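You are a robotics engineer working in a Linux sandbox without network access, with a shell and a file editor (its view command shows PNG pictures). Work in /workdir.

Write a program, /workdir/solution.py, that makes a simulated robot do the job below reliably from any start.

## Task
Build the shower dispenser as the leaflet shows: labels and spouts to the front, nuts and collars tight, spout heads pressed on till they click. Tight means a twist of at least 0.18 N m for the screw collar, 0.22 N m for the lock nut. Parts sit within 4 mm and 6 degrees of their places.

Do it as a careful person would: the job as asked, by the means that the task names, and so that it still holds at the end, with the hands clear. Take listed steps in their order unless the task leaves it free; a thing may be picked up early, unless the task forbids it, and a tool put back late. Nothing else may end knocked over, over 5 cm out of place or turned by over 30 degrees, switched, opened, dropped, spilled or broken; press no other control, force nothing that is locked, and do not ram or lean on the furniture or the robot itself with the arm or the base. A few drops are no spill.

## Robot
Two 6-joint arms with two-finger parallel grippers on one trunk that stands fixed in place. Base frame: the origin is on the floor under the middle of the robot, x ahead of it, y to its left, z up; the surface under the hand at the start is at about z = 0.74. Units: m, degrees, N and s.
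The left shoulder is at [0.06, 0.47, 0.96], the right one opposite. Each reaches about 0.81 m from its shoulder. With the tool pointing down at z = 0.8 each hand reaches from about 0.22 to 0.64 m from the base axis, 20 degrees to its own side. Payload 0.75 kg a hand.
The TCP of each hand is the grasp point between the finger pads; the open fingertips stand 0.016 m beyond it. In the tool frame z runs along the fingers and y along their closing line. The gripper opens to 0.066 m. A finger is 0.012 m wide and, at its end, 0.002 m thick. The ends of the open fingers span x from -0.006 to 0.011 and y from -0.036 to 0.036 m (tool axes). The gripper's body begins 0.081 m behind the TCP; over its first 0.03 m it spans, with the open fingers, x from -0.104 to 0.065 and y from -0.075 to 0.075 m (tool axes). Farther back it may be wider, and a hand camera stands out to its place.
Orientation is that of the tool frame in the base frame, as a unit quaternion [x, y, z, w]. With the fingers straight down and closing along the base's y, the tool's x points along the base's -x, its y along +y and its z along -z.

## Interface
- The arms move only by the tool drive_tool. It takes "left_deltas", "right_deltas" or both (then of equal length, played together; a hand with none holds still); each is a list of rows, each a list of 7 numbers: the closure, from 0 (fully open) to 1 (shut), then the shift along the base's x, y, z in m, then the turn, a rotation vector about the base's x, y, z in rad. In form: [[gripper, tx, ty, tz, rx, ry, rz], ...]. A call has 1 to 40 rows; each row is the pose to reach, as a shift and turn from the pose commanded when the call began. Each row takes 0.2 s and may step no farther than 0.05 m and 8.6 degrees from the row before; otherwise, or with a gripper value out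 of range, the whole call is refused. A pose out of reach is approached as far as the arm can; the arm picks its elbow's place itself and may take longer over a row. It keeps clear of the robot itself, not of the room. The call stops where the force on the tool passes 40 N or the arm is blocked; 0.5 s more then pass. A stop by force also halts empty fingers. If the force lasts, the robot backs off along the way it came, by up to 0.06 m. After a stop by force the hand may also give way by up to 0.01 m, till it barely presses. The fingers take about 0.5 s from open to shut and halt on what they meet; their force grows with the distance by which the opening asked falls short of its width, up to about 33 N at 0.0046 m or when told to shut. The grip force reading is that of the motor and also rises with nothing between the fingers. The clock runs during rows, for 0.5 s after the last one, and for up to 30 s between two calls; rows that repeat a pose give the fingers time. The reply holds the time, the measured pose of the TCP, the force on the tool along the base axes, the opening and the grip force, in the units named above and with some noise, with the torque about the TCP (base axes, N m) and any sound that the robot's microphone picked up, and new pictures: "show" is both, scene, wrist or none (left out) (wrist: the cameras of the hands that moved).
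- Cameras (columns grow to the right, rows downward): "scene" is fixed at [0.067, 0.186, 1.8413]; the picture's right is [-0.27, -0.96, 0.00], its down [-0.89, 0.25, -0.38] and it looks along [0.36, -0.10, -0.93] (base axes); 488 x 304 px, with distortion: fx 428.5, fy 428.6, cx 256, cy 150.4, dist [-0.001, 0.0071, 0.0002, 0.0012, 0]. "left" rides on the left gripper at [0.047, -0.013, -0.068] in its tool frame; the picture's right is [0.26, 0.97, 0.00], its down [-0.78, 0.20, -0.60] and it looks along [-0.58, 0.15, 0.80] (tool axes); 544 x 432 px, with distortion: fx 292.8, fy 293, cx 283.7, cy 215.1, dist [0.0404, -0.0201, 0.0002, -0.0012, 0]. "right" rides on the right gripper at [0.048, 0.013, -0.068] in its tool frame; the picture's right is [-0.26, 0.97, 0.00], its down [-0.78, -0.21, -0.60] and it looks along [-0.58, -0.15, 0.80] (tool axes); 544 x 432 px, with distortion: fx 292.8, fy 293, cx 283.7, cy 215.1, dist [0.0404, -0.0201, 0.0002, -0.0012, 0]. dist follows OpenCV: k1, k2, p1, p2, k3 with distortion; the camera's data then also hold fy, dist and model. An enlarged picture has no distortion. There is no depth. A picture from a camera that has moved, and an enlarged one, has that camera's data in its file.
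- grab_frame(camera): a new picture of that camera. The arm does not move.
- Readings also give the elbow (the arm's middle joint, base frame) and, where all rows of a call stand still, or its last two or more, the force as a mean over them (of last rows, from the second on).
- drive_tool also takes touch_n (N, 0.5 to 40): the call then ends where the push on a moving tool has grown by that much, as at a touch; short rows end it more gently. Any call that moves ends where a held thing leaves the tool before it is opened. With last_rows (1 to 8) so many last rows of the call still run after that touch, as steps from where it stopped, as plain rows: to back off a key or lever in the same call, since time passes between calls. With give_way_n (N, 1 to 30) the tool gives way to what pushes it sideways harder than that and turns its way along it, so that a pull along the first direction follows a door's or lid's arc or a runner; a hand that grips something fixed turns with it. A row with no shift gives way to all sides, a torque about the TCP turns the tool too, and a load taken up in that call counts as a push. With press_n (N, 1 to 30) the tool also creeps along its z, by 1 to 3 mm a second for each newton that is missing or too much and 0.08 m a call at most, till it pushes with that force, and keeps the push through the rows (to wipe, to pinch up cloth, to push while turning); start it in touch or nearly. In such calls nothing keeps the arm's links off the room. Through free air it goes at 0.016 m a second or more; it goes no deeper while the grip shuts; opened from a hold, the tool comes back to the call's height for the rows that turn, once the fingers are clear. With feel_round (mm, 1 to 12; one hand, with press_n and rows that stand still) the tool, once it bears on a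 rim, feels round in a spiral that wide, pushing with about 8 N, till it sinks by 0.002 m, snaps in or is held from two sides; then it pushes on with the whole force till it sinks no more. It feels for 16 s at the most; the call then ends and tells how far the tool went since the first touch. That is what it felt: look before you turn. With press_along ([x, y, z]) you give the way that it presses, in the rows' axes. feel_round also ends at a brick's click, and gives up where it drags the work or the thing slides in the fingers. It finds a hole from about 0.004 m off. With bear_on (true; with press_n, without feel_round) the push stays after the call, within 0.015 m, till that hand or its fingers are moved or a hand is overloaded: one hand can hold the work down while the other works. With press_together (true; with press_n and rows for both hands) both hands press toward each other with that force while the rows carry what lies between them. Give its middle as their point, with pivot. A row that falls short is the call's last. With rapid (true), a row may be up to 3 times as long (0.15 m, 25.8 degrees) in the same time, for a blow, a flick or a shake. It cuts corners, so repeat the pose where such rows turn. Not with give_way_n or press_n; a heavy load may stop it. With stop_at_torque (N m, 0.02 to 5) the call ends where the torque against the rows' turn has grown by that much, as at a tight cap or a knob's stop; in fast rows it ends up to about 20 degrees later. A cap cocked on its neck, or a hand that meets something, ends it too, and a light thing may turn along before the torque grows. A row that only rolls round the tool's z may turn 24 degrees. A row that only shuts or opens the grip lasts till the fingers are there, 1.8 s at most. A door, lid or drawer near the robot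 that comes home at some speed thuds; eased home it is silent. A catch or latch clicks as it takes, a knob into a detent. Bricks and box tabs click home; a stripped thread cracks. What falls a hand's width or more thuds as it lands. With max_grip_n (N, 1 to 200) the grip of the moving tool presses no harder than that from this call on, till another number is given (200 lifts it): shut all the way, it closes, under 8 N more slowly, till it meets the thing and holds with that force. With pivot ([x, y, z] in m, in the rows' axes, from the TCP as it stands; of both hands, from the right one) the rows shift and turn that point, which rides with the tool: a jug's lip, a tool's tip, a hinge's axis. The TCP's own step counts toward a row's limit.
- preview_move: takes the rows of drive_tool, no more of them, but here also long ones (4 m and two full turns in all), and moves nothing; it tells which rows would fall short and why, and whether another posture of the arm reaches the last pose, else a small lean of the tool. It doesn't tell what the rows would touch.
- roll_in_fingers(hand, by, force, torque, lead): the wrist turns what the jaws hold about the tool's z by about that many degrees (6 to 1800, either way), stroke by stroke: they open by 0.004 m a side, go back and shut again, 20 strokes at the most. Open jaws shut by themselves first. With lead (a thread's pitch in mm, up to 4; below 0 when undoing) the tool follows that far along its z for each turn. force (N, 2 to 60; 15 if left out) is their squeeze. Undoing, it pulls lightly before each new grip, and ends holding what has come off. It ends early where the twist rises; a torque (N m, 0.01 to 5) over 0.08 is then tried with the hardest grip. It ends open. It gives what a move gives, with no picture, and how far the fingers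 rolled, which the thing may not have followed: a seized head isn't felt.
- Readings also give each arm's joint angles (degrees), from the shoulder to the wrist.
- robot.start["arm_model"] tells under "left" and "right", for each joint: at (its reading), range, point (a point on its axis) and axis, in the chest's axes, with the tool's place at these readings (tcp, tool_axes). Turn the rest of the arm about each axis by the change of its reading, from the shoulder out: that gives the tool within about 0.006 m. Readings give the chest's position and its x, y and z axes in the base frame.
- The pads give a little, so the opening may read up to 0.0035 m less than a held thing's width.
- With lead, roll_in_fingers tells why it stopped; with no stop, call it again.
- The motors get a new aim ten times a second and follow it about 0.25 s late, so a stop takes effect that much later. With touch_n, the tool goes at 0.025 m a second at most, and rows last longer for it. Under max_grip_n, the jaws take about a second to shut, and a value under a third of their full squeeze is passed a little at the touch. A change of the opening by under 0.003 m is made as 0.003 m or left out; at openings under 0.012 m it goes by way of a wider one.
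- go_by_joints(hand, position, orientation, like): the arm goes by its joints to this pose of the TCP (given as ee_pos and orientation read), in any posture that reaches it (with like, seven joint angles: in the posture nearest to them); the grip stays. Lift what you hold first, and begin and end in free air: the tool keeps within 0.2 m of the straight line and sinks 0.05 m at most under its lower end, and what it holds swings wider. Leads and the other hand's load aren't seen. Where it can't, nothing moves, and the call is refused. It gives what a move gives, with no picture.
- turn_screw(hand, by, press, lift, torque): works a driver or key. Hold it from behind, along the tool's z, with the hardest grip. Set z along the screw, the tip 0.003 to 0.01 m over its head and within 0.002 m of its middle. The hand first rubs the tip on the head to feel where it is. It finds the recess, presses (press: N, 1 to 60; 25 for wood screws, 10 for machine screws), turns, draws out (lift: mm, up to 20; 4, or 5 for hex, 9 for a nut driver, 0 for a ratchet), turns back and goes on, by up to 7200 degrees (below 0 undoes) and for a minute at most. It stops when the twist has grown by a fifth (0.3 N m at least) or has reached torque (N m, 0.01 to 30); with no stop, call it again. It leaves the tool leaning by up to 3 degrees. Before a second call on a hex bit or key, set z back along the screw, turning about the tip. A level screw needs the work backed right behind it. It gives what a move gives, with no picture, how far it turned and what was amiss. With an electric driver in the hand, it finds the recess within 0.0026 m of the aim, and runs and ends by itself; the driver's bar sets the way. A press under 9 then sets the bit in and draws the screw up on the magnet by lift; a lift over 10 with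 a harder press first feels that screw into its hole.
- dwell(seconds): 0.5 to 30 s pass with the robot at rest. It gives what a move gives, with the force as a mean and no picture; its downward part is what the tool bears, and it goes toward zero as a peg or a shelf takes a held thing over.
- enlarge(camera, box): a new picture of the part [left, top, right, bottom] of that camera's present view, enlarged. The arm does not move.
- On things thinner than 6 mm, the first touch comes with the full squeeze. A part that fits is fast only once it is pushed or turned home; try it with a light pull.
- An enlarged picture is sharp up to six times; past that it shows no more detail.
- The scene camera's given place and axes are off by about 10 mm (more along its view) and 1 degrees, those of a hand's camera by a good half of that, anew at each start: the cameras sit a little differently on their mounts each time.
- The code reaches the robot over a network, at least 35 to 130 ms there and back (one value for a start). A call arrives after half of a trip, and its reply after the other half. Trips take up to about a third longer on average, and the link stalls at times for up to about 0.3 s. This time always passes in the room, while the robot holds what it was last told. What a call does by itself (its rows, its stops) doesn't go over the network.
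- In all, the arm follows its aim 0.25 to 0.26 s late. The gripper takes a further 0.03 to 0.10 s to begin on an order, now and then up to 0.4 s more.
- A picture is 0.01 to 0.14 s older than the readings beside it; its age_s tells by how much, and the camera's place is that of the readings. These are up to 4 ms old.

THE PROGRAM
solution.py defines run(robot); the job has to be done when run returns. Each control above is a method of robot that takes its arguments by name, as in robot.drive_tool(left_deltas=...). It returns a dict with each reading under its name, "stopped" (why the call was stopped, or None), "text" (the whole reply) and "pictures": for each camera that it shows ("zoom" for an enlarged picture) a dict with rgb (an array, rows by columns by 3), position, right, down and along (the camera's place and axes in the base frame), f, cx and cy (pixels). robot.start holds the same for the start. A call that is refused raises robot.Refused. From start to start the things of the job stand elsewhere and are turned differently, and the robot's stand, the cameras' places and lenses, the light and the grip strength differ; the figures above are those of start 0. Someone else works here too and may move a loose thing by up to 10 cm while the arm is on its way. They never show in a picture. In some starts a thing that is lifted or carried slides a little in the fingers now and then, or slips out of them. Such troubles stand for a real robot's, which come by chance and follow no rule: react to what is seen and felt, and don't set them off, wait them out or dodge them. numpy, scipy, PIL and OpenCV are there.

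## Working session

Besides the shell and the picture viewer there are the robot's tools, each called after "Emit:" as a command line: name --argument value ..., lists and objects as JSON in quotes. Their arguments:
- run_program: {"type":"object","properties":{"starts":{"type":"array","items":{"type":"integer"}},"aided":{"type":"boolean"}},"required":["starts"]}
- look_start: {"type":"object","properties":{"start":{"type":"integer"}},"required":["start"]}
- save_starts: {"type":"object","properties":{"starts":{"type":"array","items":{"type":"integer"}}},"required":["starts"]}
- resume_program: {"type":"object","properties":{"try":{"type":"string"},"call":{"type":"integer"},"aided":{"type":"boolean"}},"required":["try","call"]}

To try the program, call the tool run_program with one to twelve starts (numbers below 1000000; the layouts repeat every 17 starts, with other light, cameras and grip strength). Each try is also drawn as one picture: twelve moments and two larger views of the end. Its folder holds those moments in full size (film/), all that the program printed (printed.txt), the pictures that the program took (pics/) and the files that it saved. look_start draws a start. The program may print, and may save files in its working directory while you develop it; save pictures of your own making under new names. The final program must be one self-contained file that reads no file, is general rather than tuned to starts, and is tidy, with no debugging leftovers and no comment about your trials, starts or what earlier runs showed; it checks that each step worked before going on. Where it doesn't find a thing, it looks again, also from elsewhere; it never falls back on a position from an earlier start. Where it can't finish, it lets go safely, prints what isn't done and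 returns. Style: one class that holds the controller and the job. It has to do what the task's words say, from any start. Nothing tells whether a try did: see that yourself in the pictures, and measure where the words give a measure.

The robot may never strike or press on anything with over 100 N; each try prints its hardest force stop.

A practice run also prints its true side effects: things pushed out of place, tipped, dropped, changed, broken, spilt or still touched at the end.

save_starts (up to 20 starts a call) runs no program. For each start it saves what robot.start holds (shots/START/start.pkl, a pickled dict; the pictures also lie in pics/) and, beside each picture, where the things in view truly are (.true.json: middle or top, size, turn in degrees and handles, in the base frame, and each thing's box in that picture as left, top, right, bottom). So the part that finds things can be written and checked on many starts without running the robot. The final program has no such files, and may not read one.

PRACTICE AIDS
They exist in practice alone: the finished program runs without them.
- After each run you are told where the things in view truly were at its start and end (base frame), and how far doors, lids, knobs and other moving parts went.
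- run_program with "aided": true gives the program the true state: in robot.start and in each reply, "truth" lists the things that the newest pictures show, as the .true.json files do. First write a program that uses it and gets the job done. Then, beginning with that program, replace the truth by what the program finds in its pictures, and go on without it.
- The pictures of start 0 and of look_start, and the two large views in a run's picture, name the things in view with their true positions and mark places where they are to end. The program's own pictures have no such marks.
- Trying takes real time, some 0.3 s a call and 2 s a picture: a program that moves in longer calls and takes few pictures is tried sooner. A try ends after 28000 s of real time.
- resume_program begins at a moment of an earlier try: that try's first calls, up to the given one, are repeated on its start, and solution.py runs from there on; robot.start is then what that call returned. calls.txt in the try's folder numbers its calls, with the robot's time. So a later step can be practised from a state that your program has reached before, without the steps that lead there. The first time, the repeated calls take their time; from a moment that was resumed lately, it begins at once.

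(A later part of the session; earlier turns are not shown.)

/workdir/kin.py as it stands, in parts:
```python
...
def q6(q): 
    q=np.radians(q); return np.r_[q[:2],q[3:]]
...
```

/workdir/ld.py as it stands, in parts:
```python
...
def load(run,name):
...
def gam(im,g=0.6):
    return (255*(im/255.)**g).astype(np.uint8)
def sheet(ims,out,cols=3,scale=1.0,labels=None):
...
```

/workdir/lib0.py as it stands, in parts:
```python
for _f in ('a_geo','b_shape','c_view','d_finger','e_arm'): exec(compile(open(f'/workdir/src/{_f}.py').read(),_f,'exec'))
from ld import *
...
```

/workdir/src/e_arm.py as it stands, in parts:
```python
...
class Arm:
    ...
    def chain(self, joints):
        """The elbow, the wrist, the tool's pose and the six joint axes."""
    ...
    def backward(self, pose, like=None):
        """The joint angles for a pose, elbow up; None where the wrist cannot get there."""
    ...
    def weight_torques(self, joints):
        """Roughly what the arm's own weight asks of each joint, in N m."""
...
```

```bash
cd /workdir; cat m9.py m10.py; ls start0/pics runs runs/004*; ls runs/004*/pics | head -70
```

```text
exec(open('/workdir/lib0.py').read())
M=pickle.load(open('mount0.pkl','rb'))
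L,P=load(4,'e2'); L3,P3=load(3,'e1')
views=[];groups=[]
for k,i0 in enumerate((3,8,13,18)):
    for i in range(i0,i0+4): views.append(mkview(P,i)); groups.append(k)
for i in (2,3,4,5,6,7,8,15,16,17,18,19,20,21): views.append(mkview(P3,i)); groups.append(groups[-1]+1)
for v in views: mask_fingers(v,M[v.hand]); v.camera=v.tool@M[v.hand]
for v,k in zip(views,groups): v.camera=views[groups.index(k)].camera
G=dict(px0=-107.2,px1=36,py=147,pz=6,bx0=-49.5,bx1=33.5,by=108,by0=106,hx=25,hy=25,fz=6,sx0=-44.7,sx1=-38.9,sy=21,rx0=-101.5,rx1=-55,ry=99.5,rz=10,ox0=-106,oy=106,cx0=-92.2,cx1=-43.8,cy=130,cr=3.5,cz=7,qy=130,qx=0,qr=7,qz=106,tr=3.5,tz=119)
def build(g):
    d=type('o',(),dict(zip(G,g))); S=Shape(4); S.steps=lambda l:(np.arange(max(1,round(round(l,-1)/4)))[:,None]+.5)/max(1,round(round(l,-1)/4))
    S.rect(d.px0,d.px1,-d.py,d.py,d.pz); S.box(d.px0,d.px1,-d.py,d.py,0,d.pz)
    S.line((d.bx0,-d.by0,34),(d.bx0,d.by0,34)); S.line((d.bx1,-d.by,34),(d.bx1,d.by,34))
    for s in (-1,1):
        S.line((d.bx0,s*d.by0,34),(-33,s*d.by0,34)); S.line((-33,s*d.by,34),(d.bx1,s*d.by,34))
        S.ring(d.cr,d.cz,d.cx0,s*d.cy); S.ring(d.cr,d.cz,d.cx1,s*d.cy)
        S.drum(d.qr,d.pz,d.qz,d.qx,s*d.qy); S.drum(d.tr,d.qz,d.tz,d.qx,s*d.qy,foot=False)
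    for y in (-72,0,72):
        S.rect(-d.hx,d.hx,y-d.hy,y+d.hy,34); S.rect(-d.hx,d.hx,y-d.hy,y+d.hy,d.fz); S.rect(d.sx0,d.sx1,y-d.sy,y+d.sy,34)
    S.box(d.bx0,-d.hx,-d.by0,d.by0,0,34); S.box(d.hx,d.bx1,-d.by,d.by,0,34)
    for a,b in ((-d.by,-72-d.hy),(-72+d.hy,-d.hy),(d.hy,72-d.hy),(72+d.hy,d.by)): S.box(-33,d.bx1,a,b,0,34)
    S.rect(d.rx0,d.rx1,-d.ry,d.ry,d.rz); S.rect(d.rx0,d.rx1,-d.ry,d.ry,d.pz)
    S.box(d.ox0,d.rx0,-d.oy,d.oy,0,d.rz); S.box(d.rx1,d.bx0,-d.oy,d.oy,0,d.rz)
    for s in (-1,1): S.box(d.ox0,d.bx0,min(s*d.ry,s*d.oy),max(s*d.ry,s*d.oy),0,d.rz); S.line((d.ox0,s*d.oy,d.rz),(d.bx0,s*d.oy,d.rz))
    S.line((d.ox0,-d.oy,d.rz),(d.ox0,d.oy,d.rz))
    return S
g0,ps=pickle.load(open('m8.pkl','rb')); g0=g0*72/70
for k in ('pz','fz','rz','cz','qz','tz'): g0[list(G).index(k)]+=34-31*72/70
S=build(g0)
B=flat(0.425,0.022,-1*DEG)
def place(v,p): return inverse(frame(p[:3])@frame(v.camera[:3,3],turn(p[3:])@v.camera[:3,:3]))@B
def vis(S,Mx):
    eye=inverse(Mx)[:3,3]; p,w=S.edges(eye); k=~S.hides(p,eye); return p[k],w[k]

import dev
ng=max(groups)+1
first=[views[groups.index(k)] for k in range(ng)]
good=[2,3,4,5,7,9,10,11,12,14,15,17]
cams={}
for k in good:
    c=inverse(place(first[k],ps[k])); c[:3,3]*=72/70; c[2,3]+=(34-31*72/70)*MM; cams[k]=c   # camera in base
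def model(x,v):
    return inverse(flat(*x[:3]))@kin.fk(v.hand,v.joints+x[3:].reshape(2,6)[HANDS.index(v.hand)])@M[v.hand]
for rnd in range(2):
    sol=least_squares(lambda x:np.concatenate([gap(model(x,first[k]),c)*[1,1,1,.2,.2,.2] for k,c in cams.items()]+[x[3:]*.02]),np.r_[.425,.022,0,np.zeros(12)],loss='soft_l1',f_scale=.002)
    print(np.round(sol.x[:3],4),np.round(sol.x[3:]/DEG,2))
    for k in range(ng):
        vs=[v for v,j in zip(views,groups) if j==k]; c0=cams.get(k,model(sol.x,first[k]))
        f=fit_edges([(v,lambda p:vis(S,inverse(c0@nudge(p))),lambda p:inverse(c0@nudge(p))) for v in vs],[.005]*3+[1*DEG]*3,150)
        if f.share>.4: cams[k]=c0@nudge(f.values)
        print(k,round(f.share,2),np.round(gap(model(sol.x,first[k]),c0@nudge(f.values))*np.r_[[1e3]*3,[1/DEG]*3],1)) if rnd else 0
for v,k in zip(views,groups): v.c0=cams.get(k,model(sol.x,first[k]))
pl=lambda v,p:inverse(v.c0@nudge(p))
g,ps,sd=freefit(views,build,pl,g0,np.ones(len(g0))*3,6,np.array([.05]*3+[10*DEG]*3),groups=groups,iters=8,reach0=8)
print(' '.join(f'{k}={a:.2f}' for k,a,b in zip(G,g,sd)))
for v,k in zip(views,groups): v.c0=v.c0@nudge(ps[k])
Y=dict(x=-174,y=-10,yaw=-2,z=16,hl=148,hw=24,p=72,r=15,q=132,rq=4)
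def yoke(g):
    d=type('o',(),dict(zip(Y,g))); S=Sh(4); S.rect(-d.hw,d.hw,-d.hl,d.hl,d.z)
    for y in (-d.p,0,d.p): S.ring(d.r,d.z,0,y)
    for y in (-d.q,d.q): S.ring(d.rq,d.z,0,y)
    F=flat(d.x*MM,d.y*MM,d.yaw*DEG,0); S.points=apply(F,S.points); S.ways=S.ways@F[:3,:3].T
    return S
y0=np.array(list(Y.values()),float); SY=yoke(y0)
f=fit_edges([(v,lambda p:(SY.points,SY.ways),lambda p,v=v:inverse(v.c0)@flat(*p,0)) for v in views],[.01,.01,2*DEG],100); print(f.values,f.share)
c=apply(flat(*f.values,0),[y0[0]*MM,y0[1]*MM,0])/MM; y0[:2]=c[:2]; y0[2]+=f.values[2]/DEG
y,_,_=freefit(views,yoke,lambda v,p:inverse(v.c0@nudge(p)),y0,np.ones(len(y0))*5,6,np.array([.0002]*3+[.03*DEG]*3),groups=groups,iters=8,reach0=8)
print(' '.join(f'{k}={a:.2f}' for k,a in zip(Y,y)))
Bt=flat(.251,.011,-3*DEG)@inverse(flat(y[0]*MM,y[1]*MM,y[2]*DEG,0)); print('base',Bt[:3,3],yaw_of(Bt)/DEG)
for k,v in enumerate(first):
    t=Bt@v.c0@inverse(M[v.hand]); q=dev.ik(v.hand,t)
    print(k,v.hand,np.round(v.joints/DEG),np.round((t-v.tool)[:3,3]*1e3,1),np.round(rotvec(t@inverse(v.tool))/DEG,1),None if q is None else np.round((q-v.joints)/DEG,2))
pickle.dump((g,Bt,[(v.hand,v.joints,v.tool,v.c0) for v in first]),open('m9.pkl','wb'))
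exec(open('/workdir/lib0.py').read())
M=pickle.load(open('mount0.pkl','rb')); g,Bt,D=pickle.load(open('m9.pkl','rb'))
A={h:Arm(h,(.06,.47 if h=='left' else -.47,.96)) for h in HANDS}
def model(x,h,q):
    e=x[4:].reshape(2,-1)[HANDS.index(h)]; t=A[h].weight_torques(q)
    return inverse(flat(*x[:3],x[3]))@A[h].forward(q+e[:6]+e[6:12]*t)@M[h]@nudge(np.r_[0,0,0,e[12:15]])
W=np.array([1,1,1,.2,.2,.2])/.0007
sig=np.tile(np.r_[[3*DEG]*6,np.array([.01,.3,.5,1,1,2])*DEG,[.3*DEG]*3],2)
def res(x): return np.concatenate([gap(model(x,h,q),c)*W for h,q,t,c in D]+[x[4:]/sig,(x[:4]-[.437,.0283,-.5*DEG,.7423])/[.001,.001,.5*DEG,.0005]])
s=least_squares(res,np.r_[.437,.028,0,.74,np.zeros(30)],loss='soft_l1',x_scale=.01)
print(s.x[:4]); print(np.round(s.x[4:].reshape(2,-1)/DEG,2))
for h,q,t,c in D: print(h,np.round(gap(model(s.x,h,q),c)*np.r_[[1e3]*3,[1/DEG]*3],2),np.round(A[h].weight_torques(q),2))
runs:
002_start0
003_start0
004_start0
005_start0
005_start1
005_start2
005_start3
005_start5
005_start6

runs/004_start0:
calls.txt
e2.pkl
film
film.png
log.txt
pics
printed.txt
solution.py

start0/pics:
000_left.json
000_left.png
000_right.json
000_right.png
000_scene.json
000_scene.png
000_left.json
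000_left.png
000_right.json
000_right.png
000_scene.json
000_scene.png
002_left.json
002_left.png
003_zoom.json
003_zoom.png
004_zoom.json
004_zoom.png
005_zoom.json
005_zoom.png
006_zoom.json
006_zoom.png
007_left.json
007_left.png
009_zoom.json
009_zoom.png
010_zoom.json
010_zoom.png
011_zoom.json
011_zoom.png
012_zoom.json
012_zoom.png
013_left.json
013_left.png
014_zoom.json
014_zoom.png
015_zoom.json
015_zoom.png
016_zoom.json
016_zoom.png
017_zoom.json
017_zoom.png
018_left.json
018_left.png
020_zoom.json
020_zoom.png
021_zoom.json
021_zoom.png
022_zoom.json
022_zoom.png
023_zoom.json
023_zoom.png
024_left.json
024_left.png
025_zoom.json
025_zoom.png
026_zoom.json
026_zoom.png
027_left.json
027_left.png
029_zoom.json
029_zoom.png
030_left.json
030_left.png
031_zoom.json
031_zoom.png
032_zoom.json
032_zoom.png
033_left.json
033_left.png
034_left.json
034_left.png
036_left.json
036_left.png
037_left.json
037_left.png
```

View /workdir/start0/pics/000_scene.png

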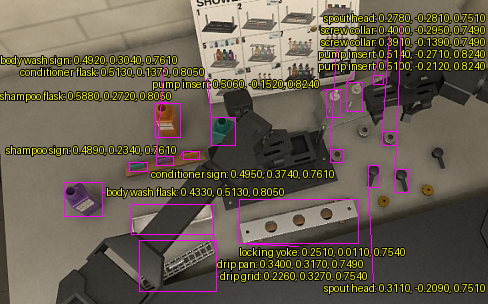

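```bash
cd /workdir; cat > t1.py <<'E'
exec(open('/workdir/lib0.py').read())
L,P=load(4,'e2')
print(len(P))
idx=list(range(22,len(P)))
sheet([gam(P[i][2]['rgb']) for i in idx],'v/a.png',cols=6,scale=.55,labels=idx)
E
python t1.py; cat shots/0/pics/000_scene.true.json | head -c 2500
```

```text
57
{"time_s": 0.0, "things": [{"name": "shampoo flask", "centre": [0.588, 0.272, 0.805], "size": [0.048, 0.048, 0.131], "yaw": -104.0, "tilt": 0, "foot_top_z": [0.74, 0.871], "box": [155, 103, 180, 137]}, {"name": "shampoo sign", "centre": [0.489, 0.234, 0.761], "size": [0.041, 0.005, 0.034], "yaw": -92.0, "tilt": 0, "foot_top_z": [0.744, 0.778], "box": [183, 151, 199, 159]}, {"name": "pump insert", "centre": [0.506, -0.152, 0.824], "size": [0.026, 0.026, 0.152], "yaw": -86.0, "tilt": 0, "foot_top_z": [0.748, 0.9], "box": [326, 89, 340, 117]}, {"name": "conditioner flask", "centre": [0.513, 0.137, 0.805], "size": [0.048, 0.048, 0.131], "yaw": -35.0, "tilt": 0, "foot_top_z": [0.74, 0.871], "box": [211, 117, 235, 145]}, {"name": "conditioner sign", "centre": [0.495, 0.374, 0.761], "size": [0.041, 0.005, 0.034], "yaw": -92.0, "tilt": 0, "foot_top_z": [0.744, 0.778], "box": [129, 162, 147, 171]}, {"name": "pump insert", "centre": [0.51, -0.212, 0.824], "size": [0.026, 0.026, 0.152], "yaw": -86.0, "tilt": 0, "foot_top_z": [0.748, 0.9], "box": [346, 82, 362, 111]}, {"name": "body wash flask", "centre": [0.433, 0.513, 0.805], "size": [0.048, 0.048, 0.131], "yaw": -67.0, "tilt": 0, "foot_top_z": [0.74, 0.871], "box": [64, 182, 102, 216]}, {"name": "body wash sign", "centre": [0.492, 0.304, 0.761], "size": [0.041, 0.005, 0.034], "yaw": -92.0, "tilt": 0, "foot_top_z": [0.744, 0.778], "box": [156, 156, 173, 165]}, {"name": "pump insert", "centre": [0.514, -0.271, 0.824], "size": [0.026, 0.026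, 0.152], "yaw": -86.0, "tilt": 0, "foot_top_z": [0.748, 0.9], "box": [373, 75, 383, 84]}, {"name": "locking yoke", "centre": [0.251, 0.011, 0.754], "size": [0.296, 0.048, 0.004], "yaw": -93.0, "tilt": 0, "foot_top_z": [0.752, 0.756], "box": [239, 199, 358, 243]}, {"name": "drip pan", "centre": [0.34, 0.317, 0.749], "size": [0.2, 0.046, 0.018], "yaw": -92.0, "tilt": 0, "foot_top_z": [0.74, 0.758], "box": [131, 204, 213, 234]}, {"name": "drip grid", "centre": [0.226, 0.327, 0.754], "size": [0.188, 0.035, 0.028], "yaw": -77.0, "tilt": 0, "foot_top_z": [0.74, 0.768], "box": [139, 240, 216, 291]}, {"name": "screw collar", "centre": [0.391, -0.139, 0.749], "size": [0.034, 0.034, 0.018], "yaw": -87.0, "tilt": 0, "foot_top_z": [0.74, 0.759], "box": [330, 149, 343, 162]}, {"name": "spout head", "centre": [0.311, -0.209, 0.751], "size": [0.027, 0.06, 0.021], "yaw": -127.0, "tilt": 0, "foot_top_z": [0.74, 0.761], "box": [368, 165, 379, 187]}, {"name": "screw collar", "centre": [0.4, -0.295, 0
```

View /workdir/v/a.png

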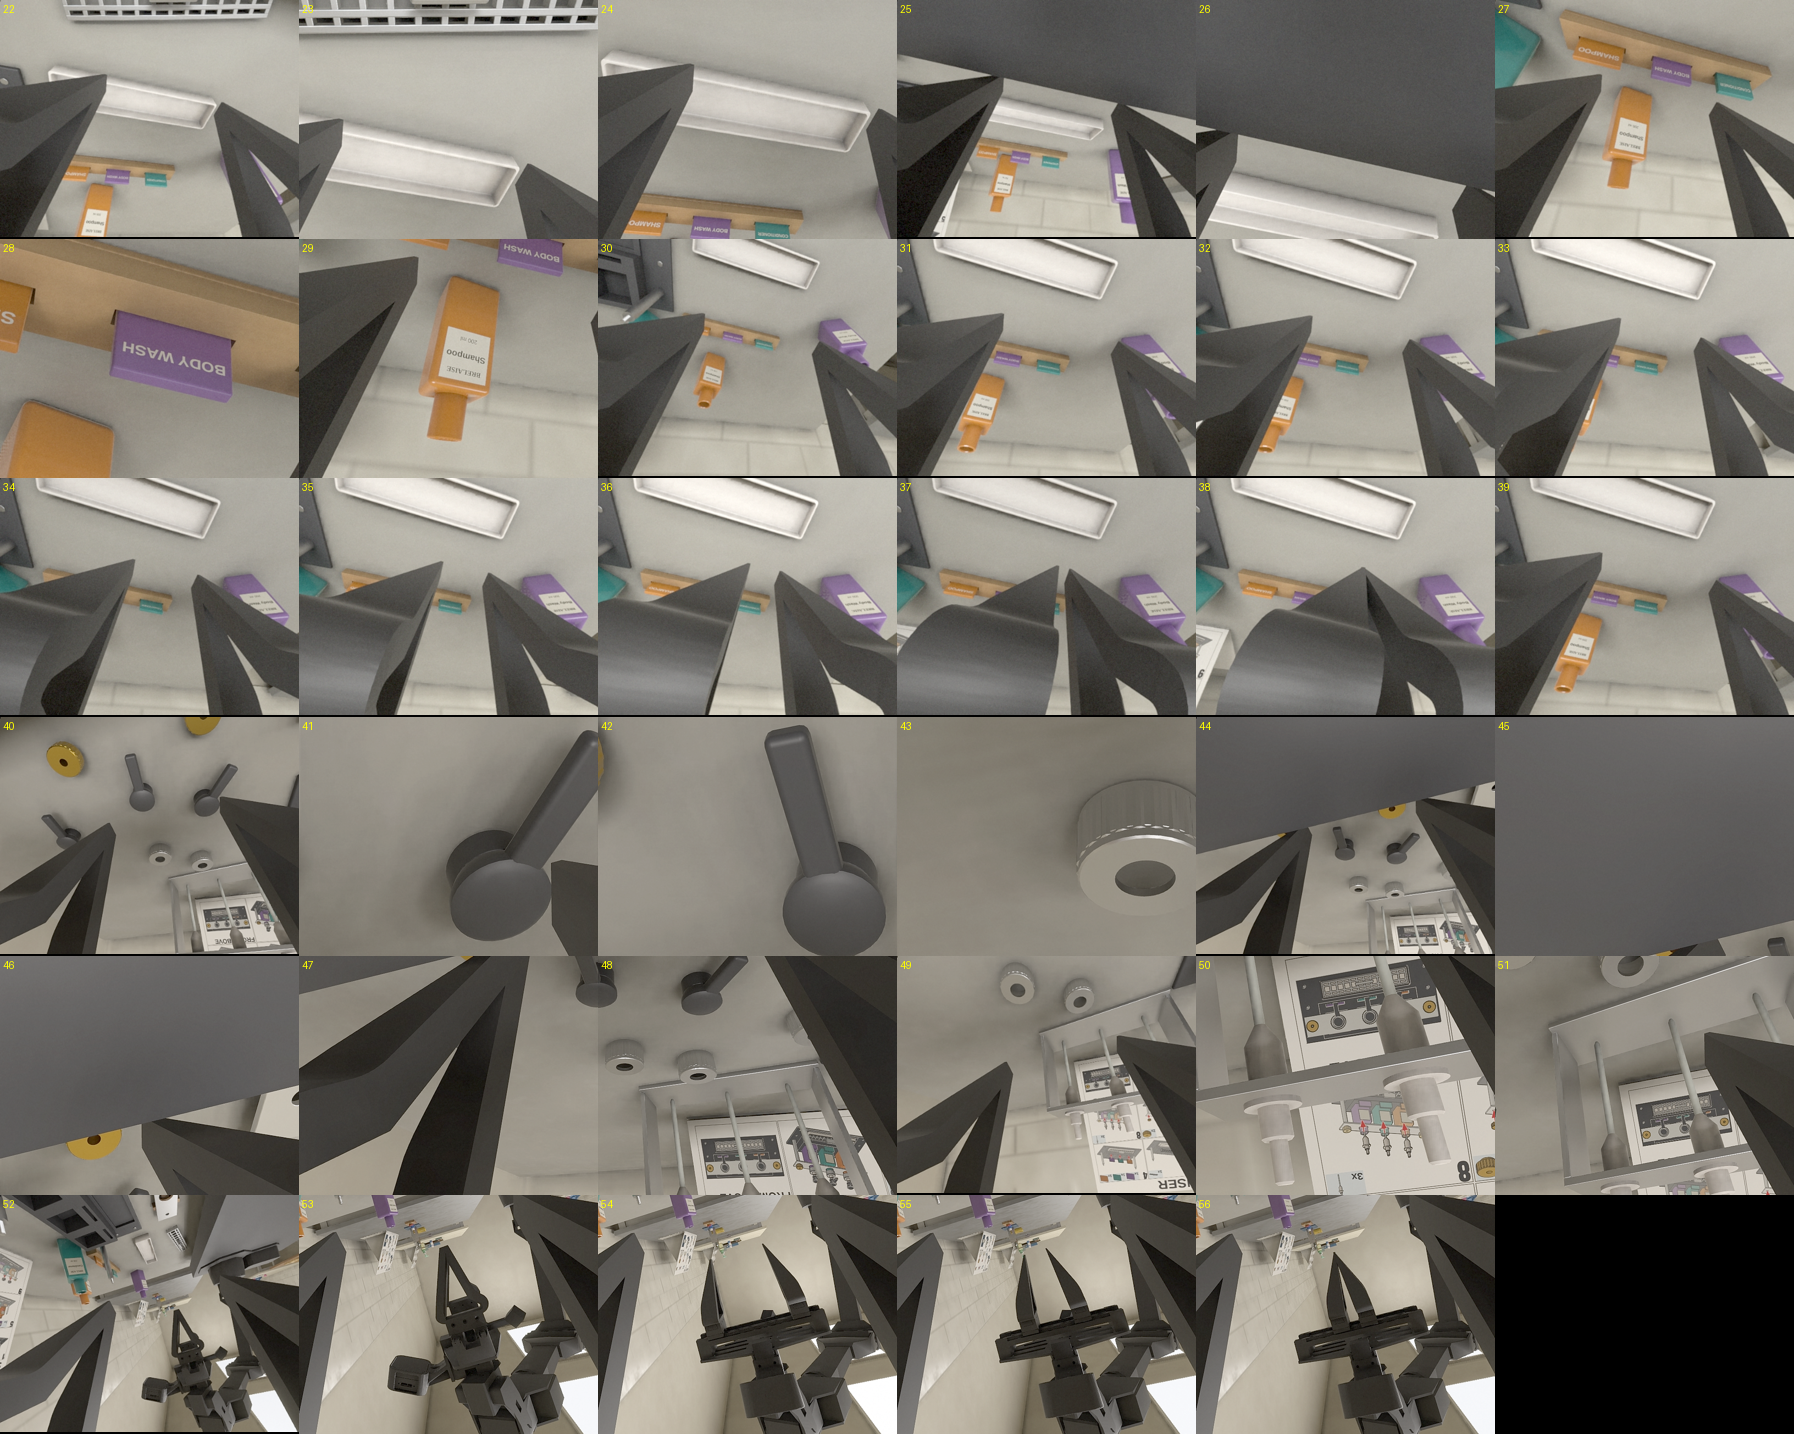

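```bash
cd /workdir; cat > t2.py <<'E'
exec(open('/workdir/lib0.py').read())
import sys
for st in (0,3):
  L=pickle.load(open(f'runs/005_start{st}/e3.pkl','rb'))
  for h in HANDS[:1]:
    A=Arm(h,(.06,.47 if h=='left' else -.47,.96))
    for t,r in L:
        if t=='start' or r.get('hand')==h:
            q=kin.q6(r[h+'_joint angles']); el,wr,tool,ax=A.chain(q)
            piv=np.array([A.shoulder,A.shoulder,el,wr,wr,wr])
            tau=(np.cross(ax,tool[:3,3]-piv)@np.array(r[h+'_ft_force']))+ax@np.array(r[h+'_moment'])
            qc=A.backward(r['cmd'],q) if 'cmd' in r else q
            if st==0: print(np.round((qc-q)/DEG,2),np.round(tau,2),np.round(A.weight_torques(q),1), r['t'])
print({k:v for k,v in L[5][1].items() if k not in('pictures','cmd')})
E
python t2.py
```

```text
[0. 0. 0. 0. 0. 0.] [ 0.16  0.15  0.02  0.11 -0.07  0.01] [ 0.   7.   3.9  0.1  0.  -0. ] 0.0
[-0.61  0.95 -0.94 -0.16  0.58 -0.35] [ 0.42  0.21  2.5  -0.24  1.46 -0.04] [ 0.   5.8  3.6 -0.1 -0.1  0. ] 3.2
[-0.61  0.65 -0.64 -0.16  0.28 -0.65] [ 0.39  0.27  2.34 -0.19  1.33 -0.09] [ 0.   5.8  3.6 -0.1 -0.1  0. ] 4.5
[-0.61  0.65 -0.64 -0.26  0.28 -0.65] [ 0.64 -0.03  2.01 -0.05  1.37  0.01] [ 0.   5.9  3.6 -0.1 -0.1  0. ] 5.7
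[-0.61  0.65 -0.54 -0.36  0.28 -0.65] [ 0.55  0.38  2.11 -0.08  1.19  0.06] [ 0.   5.9  3.6 -0.1 -0.1  0. ] 7.1
[-0.61  0.65 -0.54 -0.36  0.28 -0.65] [ 0.3   0.26  1.99 -0.16  1.09  0.09] [ 0.   5.9  3.6 -0.1 -0.1  0. ] 8.5
[ 0.64  0.58 -0.77 -1.62 -0.6   1.19] [-0.11  0.68  3.07  0.1   1.97  0.1 ] [ 0.   7.   4.1 -0.   0.4  0. ] 20.5
[ 0.79  0.33 -0.52 -1.57 -0.65  1.44] [-0.14  0.58  2.62 -0.1   1.68  0.  ] [ 0.   7.   4.1 -0.   0.4  0. ] 21.2
[ 0.64  0.08 -0.17 -1.32 -0.8   1.69] [-0.39 -0.27  0.91 -0.19  0.79 -0.07] [ 0.   7.   4.1 -0.   0.4  0. ] 22.1
[ 0.69 -0.17 -0.12 -1.37 -0.15  1.54] [-0.51 -0.56 -2.21 -0.21 -1.22 -0.07] [ 0.   7.   4.1 -0.   0.4  0. ] 22.9
[ 0.54 -0.42  0.13 -1.12 -0.5   1.39] [-0.34  0.76  0.02 -0.13 -0.32 -0.05] [ 0.   7.   4.1 -0.   0.4  0. ] 23.6
[ 0.69 -0.67  0.08 -1.17 -0.35  1.64] [ 0.1   0.07 -2.2  -0.09 -1.4  -0.13] [ 0.   7.   4.1 -0.   0.4  0. ] 24.4
[ 0.64 -0.82  0.13 -1.02 -0.6   1.39] [-0.82  0.21 -2.9  -0.35 -1.96 -0.11] [ 0.   7.   4.1 -0.   0.4  0. ] 25.2
[ 0.79 -0.97  0.28 -1.57 -0.85  1.64] [-0.38 -0.29 -3.34 -0.14 -2.08 -0.07] [ 0.   7.   4.1 -0.   0.4  0. ] 25.9
[ 0.74 -1.22  0.43 -1.42 -0.7   1.39] [-0.6   0.41 -2.99 -0.15 -2.05 -0.04] [ 0.   7.   4.1 -0.   0.4  0. ] 26.7
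[ 0.49 -0.87  0.08 -1.67 -0.35  1.54] [ 0.33  0.18 -2.23  0.13 -1.45  0.04] [ 0.   6.9  4.1 -0.   0.4  0. ] 27.5
[ 0.24 -0.62 -0.17 -1.42 -0.1   1.39] [ 0.72  0.44 -1.04  0.26 -0.84  0.03] [ 0.   6.9  4.1 -0.   0.4  0. ] 28.2
[ 0.29 -0.37 -0.42 -1.57 -0.35  1.54] [0.01 1.37 2.21 0.05 0.96 0.07] [ 0.   6.9  4.1 -0.   0.4  0. ] 29.0
[ 0.24 -0.12 -0.07 -1.82 -0.8   1.59] [1.07 0.65 2.93 0.4  1.7  0.12] [ 0.   6.9  4.1 -0.   0.4  0. ] 29.8
[ 0.39  0.13 -0.12 -1.87 -0.55  1.74] [-0.31 -0.57  0.63 -0.09  0.71 -0.01] [ 0.   7.   4.1 -0.   0.4  0. ] 30.5
[ 0.14  0.08  0.03 -1.62 -0.9   1.39] [0.84 0.32 2.6  0.35 1.61 0.07] [ 0.   7.   4.1 -0.   0.4  0. ] 31.3
[ 0.19  0.13 -0.12 -1.87 -0.65  1.54] [0.45 0.38 2.77 0.08 1.74 0.01] [ 0.   7.   4.1 -0.   0.4  0. ] 32.0
[ 0.04  0.28 -0.27 -1.62 -0.5   1.49] [0.39 0.79 3.04 0.12 1.72 0.01] [ 0.   7.   4.1 -0.   0.4  0. ] 32.8
[ 0.29  0.33 -0.42 -1.97 -0.35  1.74] [0.26 0.02 2.67 0.11 1.85 0.06] [ 0.   7.   4.1 -0.   0.4  0. ] 33.6
[ 0.14  0.18  0.03 -1.92 -0.9   1.59] [0.49 0.86 3.25 0.28 1.86 0.14] [ 0.   7.1  4.1 -0.   0.4  0. ] 34.3
[-0.01  0.33 -0.12 -1.37 -0.65  1.24] [ 0.2   0.21  2.35  0.05  1.52 -0.05] [0.  7.1 4.1 0.  0.4 0. ] 35.1
[ 0.34  0.08 -0.17 -1.82 -0.6   1.69] [0.47 0.41 3.33 0.16 2.09 0.06] [0.  7.1 4.1 0.  0.4 0. ] 35.9
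[ 0.09  0.03 -0.12 -1.47 -0.45  1.54] [-0.14  0.47  2.97  0.02  1.85  0.06] [0.  7.1 4.1 0.  0.4 0. ] 36.6
[ 0.04  0.28 -0.37 -1.72 -0.2   1.39] [ 0.22  0.4   2.63  0.05  1.63 -0.05] [0.  7.1 4.1 0.  0.4 0. ] 37.5
[ 0.09  0.13 -0.12 -1.87 -0.65  1.44] [0.4  1.23 3.58 0.27 1.97 0.12] [0.  7.2 4.1 0.  0.4 0. ] 38.2
[-0.06  0.28 -0.27 -1.42 -0.4   1.09] [ 0.3  -0.04  1.98  0.12  1.37 -0.04] [0.  7.2 4.1 0.  0.4 0. ] 39.0
[ 0.19 -0.07 -0.02 -1.57 -0.85  1.44] [0.02 0.54 2.37 0.05 1.48 0.07] [0.  7.2 4.1 0.  0.4 0. ] 39.8
[ 0.44 -0.32  0.23 -1.32 -0.6   1.59] [ 0.25 -0.42 -1.38 -0.02 -0.73 -0.08] [0.  7.2 4.1 0.  0.4 0. ] 40.7
[ 0.69 -0.57  0.48 -1.47 -0.75  1.84] [-0.25  0.04 -0.51 -0.18 -0.44 -0.08] [0.  7.2 4.1 0.  0.4 0. ] 41.4
[ 0.74 -0.82  0.23 -1.52 -0.3   1.69] [-0.43 -0.49 -2.85 -0.22 -1.72 -0.07] [0.  7.2 4.1 0.  0.4 0. ] 42.2
[ 0.59 -0.97  0.38 -1.27 -0.55  1.64] [-0.3   0.42 -1.63 -0.11 -1.33 -0.07] [0.  7.2 4.1 0.  0.4 0. ] 43.0
[ 0.84 -1.22  0.63 -1.42 -0.8   1.89] [-0.6   0.33 -2.83 -0.31 -2.02 -0.12] [0.  7.2 4.1 0.  0.4 0. ] 43.7
[ 0.69 -1.17  0.48 -1.27 -0.75  1.64] [-0.14  0.52 -2.57 -0.16 -1.84 -0.11] [0.  7.1 4.1 0.  0.4 0. ] 44.5
[ 0.64 -1.22  0.53 -1.12 -0.8   1.39] [-0.07  0.29 -3.16 -0.12 -2.16 -0.1 ] [0.  7.1 4.1 0.  0.4 0. ] 45.3
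[ 0.83  0.19  0.59 -1.66 -0.24  1.65] [-0.09 -1.27 -1.07 -0.02 -0.4   0.04] [0.  7.1 4.  0.  0.4 0. ] 48.9
[ 0.33 -0.21  0.29 -1.76 -0.64  1.45] [-0.33 -0.43 -0.78 -0.1  -0.32 -0.  ] [0.  7.1 4.  0.  0.4 0. ] 51.0
[ 0.32 -0.62  0.35 -1.62 -0.45  1.73] [ 0.05 -0.94 -2.44 -0.04 -1.23 -0.07] [ 0.   7.1  4.  -0.   0.4  0. ] 52.0
[ 0.42 -0.42  0.05 -1.52 -0.25  1.43] [-0.34 -0.74 -2.35 -0.03 -1.27  0.  ] [ 0.   7.1  4.  -0.   0.4  0. ] 54.1
[ 0.07 -1.2  -0.4  -1.39 -0.43  0.89] [ 0.36  1.41 -0.16  0.2  -0.48  0.09] [ 0.   7.1  4.1 -0.   0.4  0. ] 55.1
[ 0.37 -0.6  -0.   -1.69 -0.33  1.39] [ 0.05 -0.73 -2.03  0.17 -1.07  0.13] [ 0.   7.1  4.1 -0.   0.4  0. ] 57.3
[ 0.39 -0.77  0.14 -1.89  0.03  2.22] [-0.15  0.13 -2.24 -0.   -1.63 -0.01] [0.  7.  4.1 0.  0.4 0. ] 58.2
[ 0.69 -0.47  0.24 -1.49 -0.17  1.72] [ 0.19 -0.58 -1.43  0.01 -0.69 -0.03] [0.  7.  4.1 0.  0.4 0. ] 60.4
[ 1.16 -0.24  1.2  -0.9  -0.85  1.46] [ 0.15 -0.1  -2.26  0.23 -1.47  0.11] [0.  3.  3.9 0.  0.1 0. ] 62.9
{'stopped': None, 'text': "t: 9.2\nleft_ee_pos: [0.397, 0.5788, 0.9818]\nleft_orientation: [-0.567, 0.805, -0.1, -0.141]\nleft_ft_force: [-0.8, 0.5, -0.1]\nleft_mean force: [-0.9, -0.3, 0.4]\nleft_moment: [0.01, 0.06, 0.01]\nleft_gripper_width: 0.066\nleft_grasp_force: 0.0\nleft_joint angles: [-25.7, 9.6, 0.0, 95.1, 13.9, 89.7, 42.7]\nleft_elbow: [0.158, 0.5169, 1.2459]\nright_ee_pos: [0.3087, -0.1731, 1.058]\nright_orientation: [-0.002, 1.0, -0.009, -0.006]\nright_ft_force: [-1.4, -1.6, -1.4]\nright_mean force: [-1.57, -1.93, -0.93]\nright_moment: [0.12, 0.02, 0.01]\nright_gripper_width: 0.066\nright_grasp_force: 0.0\nright_joint angles: [50.1, 6.2, 0.0, 82.7, -0.1, 92.3, 49.8]\nright_elbow: [0.1189, -0.3999, 1.2519]\nleft joints allow a turn about the tool's z of: [210.0, -130.0]\nchest position: [-0.0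, -0.0001, 0.96]\nchest axes: [[1.0, 0.0, 0.0], [0.0, 1.0, 0.0], [0.0, 0.0, 1.0]]", 't': 9.2, 'left_ee_pos': [0.397, 0.5788, 0.9818], 'left_orientation': [-0.567, 0.805, -0.1, -0.141], 'left_ft_force': [-0.8, 0.5, -0.1], 'left_mean force': [-0.9, -0.3, 0.4], 'left_moment': [0.01, 0.06, 0.01], 'left_gripper_width': 0.066, 'left_grasp_force': 0.0, 'left_joint angles': [-25.7, 9.6, 0.0, 95.1, 13.9, 89.7, 42.7], 'left_elbow': [0.158, 0.5169, 1.2459], 'right_ee_pos': [0.3087, -0.1731, 1.058], 'right_orientation': [-0.002, 1.0, -0.009, -0.006], 'right_ft_force': [-1.4, -1.6, -1.4], 'right_mean force': [-1.57, -1.93, -0.93], 'right_moment': [0.12, 0.02, 0.01], 'right_gripper_width': 0.066, 'right_grasp_force': 0.0, 'right_joint angles': [50.1, 6.2, 0.0, 82.7, -0.1, 92.3, 49.8], 'right_elbow': [0.1189, -0.3999, 1.2519], "left joints allow a turn about the tool's z of": [210.0, -130.0], 'chest position': [-0.0, -0.0001, 0.96], 'chest axes': [[1.0, 0.0, 0.0], [0.0, 1.0, 0.0], [0.0, 0.0, 1.0]], 'hand': 'left'}
```

```bash
cd /workdir; cat > t2.py <<'E'
exec(open('/workdir/lib0.py').read())
for st in (0,1,3):
  L=pickle.load(open(f'runs/005_start{st}/e3.pkl','rb'))
  for t,r in L[:8]: print(r['t'],r['left_ee_pos'],r['right_ee_pos'], [l for l in r['text'].split('\n') if not l.startswith(('left_','right_','chest','t:'))][:3] if t!='start' else '')
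for s in range(17):
    st=pickle.load(open(f'shots/{s}/start.pkl','rb')); print(s,st['left_ee_pos'],st['right_ee_pos'],st['chest position'],st['chest axes'][0])
print(st.keys()); print(st['arm_model']['left']['range'])
E
python t2.py
```

```text
0.0 [0.3339, 0.1163, 1.005] [0.3675, -0.1979, 1.0056] 
3.2 [0.3986, 0.5745, 0.9815] [0.3673, -0.198, 1.0056] ["left joints allow a turn about the tool's z of: [210.0, -130.0]"]
4.5 [0.3991, 0.5747, 0.9816] [0.3673, -0.198, 1.0056] ["left joints allow a turn about the tool's z of: [210.0, -130.0]"]
5.7 [0.3991, 0.5746, 0.9816] [0.3673, -0.198, 1.0056] ["left joints allow a turn about the tool's z of: [210.0, -130.0]"]
7.1 [0.3993, 0.5746, 0.9817] [0.3673, -0.198, 1.0056] ["left joints allow a turn about the tool's z of: [210.0, -130.0]"]
8.5 [0.3995, 0.5746, 0.9818] [0.3673, -0.1981, 1.0056] ["left joints allow a turn about the tool's z of: [210.0, -130.0]"]
11.2 [0.3997, 0.575, 0.9818] [0.3957, -0.5775, 0.9847] ["right joints allow a turn about the tool's z of: [130.0, -210.0]"]
12.4 [0.3997, 0.5751, 0.9819] [0.3959, -0.5776, 0.9844] ["right joints allow a turn about the tool's z of: [130.0, -210.0]"]
0.0 [0.2884, 0.0117, 1.0629] [0.4014, -0.424, 1.1066] 
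3.8 [0.395, 0.5814, 0.9862] [0.4014, -0.424, 1.1066] ["left joints allow a turn about the tool's z of: [210.0, -130.0]"]
5.2 [0.3956, 0.5816, 0.9864] [0.4014, -0.424, 1.1065] ["left joints allow a turn about the tool's z of: [210.0, -130.0]"]
6.6 [0.3954, 0.5812, 0.9865] [0.4014, -0.424, 1.1065] ["left joints allow a turn about the tool's z of: [210.0, -130.0]"]
8.0 [0.3953, 0.5816, 0.9865] [0.4014, -0.424, 1.1065] ["left joints allow a turn about the tool's z of: [210.0, -130.0]"]
9.4 [0.396, 0.5816, 0.9865] [0.4014, -0.424, 1.1065] ["left joints allow a turn about the tool's z of: [210.0, -130.0]"]
12.2 [0.396, 0.5817, 0.9865] [0.3993, -0.5815, 0.9838] ["right joints allow a turn about the tool's z of: [130.0, -210.0]"]
13.7 [0.396, 0.5817, 0.9865] [0.3986, -0.5812, 0.9826] ["right joints allow a turn about the tool's z of: [130.0, -210.0]"]
0.0 [0.3409, 0.0929, 1.0043] [0.3085, -0.173, 1.0578] 
3.4 [0.3961, 0.5787, 0.9817] [0.3086, -0.1732, 1.0579] ["left joints allow a turn about the tool's z of: [210.0, -130.0]"]
4.7 [0.3963, 0.5788, 0.9818] [0.3086, -0.1732, 1.058] ["left joints allow a turn about the tool's z of: [210.0, -130.0]"]
6.1 [0.3965, 0.5789, 0.9818] [0.3087, -0.1732, 1.058] ["left joints allow a turn about the tool's z of: [210.0, -130.0]"]
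7.4 [0.397, 0.5788, 0.9818] [0.3087, -0.1732, 1.058] ["left joints allow a turn about the tool's z of: [210.0, -130.0]"]
9.2 [0.397, 0.5788, 0.9818] [0.3087, -0.1731, 1.058] ["left joints allow a turn about the tool's z of: [210.0, -130.0]"]
12.2 [0.3971, 0.5788, 0.9818] [0.3961, -0.5781, 0.982] ["right joints allow a turn about the tool's z of: [130.0, -210.0]"]
13.5 [0.397, 0.5789, 0.9818] [0.3969, -0.5785, 0.9821] ["right joints allow a turn about the tool's z of: [130.0, -210.0]"]
0 [0.3339, 0.1163, 1.005] [0.3675, -0.1979, 1.0056] [-0.0001, -0.0001, 0.96] [1.0, 0.0, 0.0]
1 [0.2884, 0.0117, 1.0629] [0.4014, -0.424, 1.1066] [0.0001, 0.0003, 0.9599] [1.0, 0.0, 0.0]
2 [0.3458, 0.07, 1.0039] [0.3664, -0.2004, 1.0346] [0.0001, 0.0, 0.9599] [1.0, 0.0, 0.0]
3 [0.3409, 0.0929, 1.0043] [0.3085, -0.173, 1.0578] [-0.0, -0.0001, 0.96] [1.0, -0.0002, 0.0]
4 [0.3458, 0.2365, 1.0837] [0.2808, -0.0649, 1.0769] [-0.0001, 0.0001, 0.9599] [1.0, -0.0002, 0.0]
5 [0.3406, 0.0935, 1.0045] [0.3202, -0.1486, 1.0055] [0.0003, -0.0002, 0.9601] [1.0, -0.0002, 0.0]
6 [0.3017, 0.185, 1.0845] [0.3294, -0.1265, 1.0048] [0.0, 0.0, 0.96] [1.0, -0.0002, 0.0]
7 [0.281, 0.0684, 1.0789] [0.326, -0.1354, 1.0054] [-0.0, 0.0002, 0.96] [1.0, -0.0002, 0.0]
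8 [0.2875, 0.0282, 1.037] [0.2894, -0.204, 1.1314] [-0.0, 0.0001, 0.96] [1.0, -0.0002, 0.0]
9 [0.2616, 0.1261, 1.0907] [0.3337, -0.1151, 1.0491] [0.0001, 0.0, 0.96] [1.0, 0.0, 0.0]
10 [0.3501, 0.0405, 1.003] [0.3506, -0.282, 1.088] [-0.0001, -0.0, 0.9601] [1.0, 0.0, 0.0]
11 [0.3422, 0.0889, 1.031] [0.2951, -0.1951, 1.1086] [0.0, 0.0, 0.96] [1.0, 0.0, 0.0]
12 [0.3357, 0.1105, 1.029] [0.3625, -0.2076, 1.0507] [-0.0001, -0.0001, 0.9599] [1.0, -0.0002, 0.0]
13 [0.3292, 0.13, 1.005] [0.2922, -0.2002, 1.108] [0.0, -0.0, 0.9599] [1.0, -0.0002, 0.0]
14 [0.3341, 0.1157, 1.005] [0.4124, -0.3294, 1.0379] [0.0001, 0.0, 0.9601] [1.0, 0.0, 0.0]
15 [0.3732, 0.1878, 1.0051] [0.3135, -0.1634, 1.0892] [0.0001, -0.0, 0.96] [1.0, 0.0, 0.0]
16 [0.2809, 0.0712, 1.0707] [0.3134, -0.1644, 1.0749] [0.0, 0.0001, 0.9598] [1.0, 0.0, 0.0]
dict_keys(['stopped', 'text', 't', 'left_ee_pos', 'left_orientation', 'left_ft_force', 'left_moment', 'left_gripper_width', 'left_grasp_force', 'left_joint angles', 'left_elbow', 'right_ee_pos', 'right_orientation', 'right_ft_force', 'right_moment', 'right_gripper_width', 'right_grasp_force', 'right_joint angles', 'right_elbow', 'chest position', 'chest axes', 'pictures', 'arm_model'])
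[[-175.0, 175.0], [-104.0, 70.0], [0.0, 0.0], [2.0, 178.0], [-175.0, 175.0], [-105.0, 126.0], [-175.0, 175.0]]
```

```bash
cd /workdir; df -h . | tail -1; du -sh runs; mkdir -p old; cp -r src old/; cp lib0.py old/; sed -i 's#/workdir/src/#/workdir/old/src/#' lib0.py; head -5 runs/004_start0/calls.txt; cat runs/004_start0/pics/003_zoom.json | head -c 600
python - <<'E'
import json,glob
for s in range(17):
    T={}
    for f in glob.glob(f'shots/{s}/pics/*.true.json'):
        for t in json.load(open(f))['things']: T[(t['name'],tuple(t['centre']))]=t
    print(s,[(t['centre'][:2],t['yaw']) for k,t in T.items() if 'yoke' in k[0]],len(T))
E
```

```text
/dev/vda        252G  1.6G   80G   2% /
194M	runs
1 2.0 s drive_tool
2 3.4 s drive_tool
3 3.5 s enlarge
4 3.5 s enlarge
5 3.6 s enlarge
{"position": [0.3649, 0.0664, 1.0259], "right": [-0.2572, 0.9654, 0.0424], "down": [0.8644, 0.2103, 0.4566], "along": [0.432, 0.1541, -0.8886], "f": 597.5, "cx": 567.1, "cy": 432.6, "age_s": 0.046}0 [([0.251, 0.011], -93.0)] 16
1 [([0.292, -0.118], -88.0)] 16
2 [([0.261, 0.012], -85.0)] 16
3 [([0.331, -0.107], -93.0)] 16
4 [([0.236, 0.156], -98.0)] 16
5 [([0.32, 0.003], -94.0)] 16
6 [([0.242, 0.02], -96.0)] 16
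7 [([0.292, -0.023], -105.0)] 16
8 [([0.274, -0.096], -92.0)] 16
9 [([0.318, 0.067], -94.0)] 16
10 [([0.24, -0.105], -93.0)] 16
11 [([0.25, 0.079], -82.0)] 16
12 [([0.384, 0.053], -90.0)] 16
13 [([0.221, -0.02], -85.0)] 16
14 [([0.251, -0.073], -88.0)] 16
15 [([0.274, 0.031], -85.0)] 16
16 [([0.296, -0.037], -100.0)] 16
```

```bash
cd /workdir; python - <<'E'
from ld import *
L,P=load(4,'e2')
for t,r in L[1:8]: print(t,r['t'],repr(r['text'][:150]),r['left_ee_pos'],[ (k,list(p.keys()),p['position']) for k,p in (r.get('pictures') or {}).items()])
E
```

```text
move 2.0 't: 2.0\nleft_ee_pos: [0.3336, 0.1159, 1.0049]\nleft_orientation: [0.001, 1.0, 0.007, -0.008]\nleft_ft_force: [0.3, -1.2, 1.2]\nleft_moment: [0.1, 0.04, 0.' [0.3336, 0.1159, 1.0049] []
move 3.4 't: 3.4\nleft_ee_pos: [0.3994, 0.0798, 0.9508]\nleft_orientation: [-0.003, 0.996, 0.0, -0.085]\nleft_ft_force: [-10.9, 11.5, -2.4]\nleft_moment: [-0.04, -0' [0.3994, 0.0798, 0.9508] [('left', ['position', 'right', 'down', 'along', 'f', 'cx', 'cy', 'fy', 'dist', 'model', 'age_s', 'rgb'], array([0.3649, 0.0664, 1.0259]))]
tile:left 3.4 '2.04 times; it has an f, cx and cy of its own' [0.3994, 0.0798, 0.9508] [('zoom', ['position', 'right', 'down', 'along', 'f', 'cx', 'cy', 'age_s', 'rgb'], array([0.3649, 0.0664, 1.0259]))]
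tile:left 3.4 '2.03 times; it has an f, cx and cy of its own' [0.3994, 0.0798, 0.9508] [('zoom', ['position', 'right', 'down', 'along', 'f', 'cx', 'cy', 'age_s', 'rgb'], array([0.3649, 0.0664, 1.0259]))]
tile:left 3.4 '2.04 times; it has an f, cx and cy of its own' [0.3994, 0.0798, 0.9508] [('zoom', ['position', 'right', 'down', 'along', 'f', 'cx', 'cy', 'age_s', 'rgb'], array([0.3649, 0.0664, 1.0259]))]
tile:left 3.4 '2.03 times; it has an f, cx and cy of its own' [0.3994, 0.0798, 0.9508] [('zoom', ['position', 'right', 'down', 'along', 'f', 'cx', 'cy', 'age_s', 'rgb'], array([0.3649, 0.0664, 1.0259]))]
move 7.0 't: 7.0\nleft_ee_pos: [0.3608, 0.0333, 0.89]\nleft_orientation: [0.702, 0.704, -0.017, 0.109]\nleft_ft_force: [5.8, -8.7, -1.9]\nleft_moment: [0.01, 0.08, ' [0.3608, 0.0333, 0.89] [('left', ['position', 'right', 'down', 'along', 'f', 'cx', 'cy', 'fy', 'dist', 'model', 'age_s', 'rgb'], array([0.3407, 0.0908, 0.9466]))]
```

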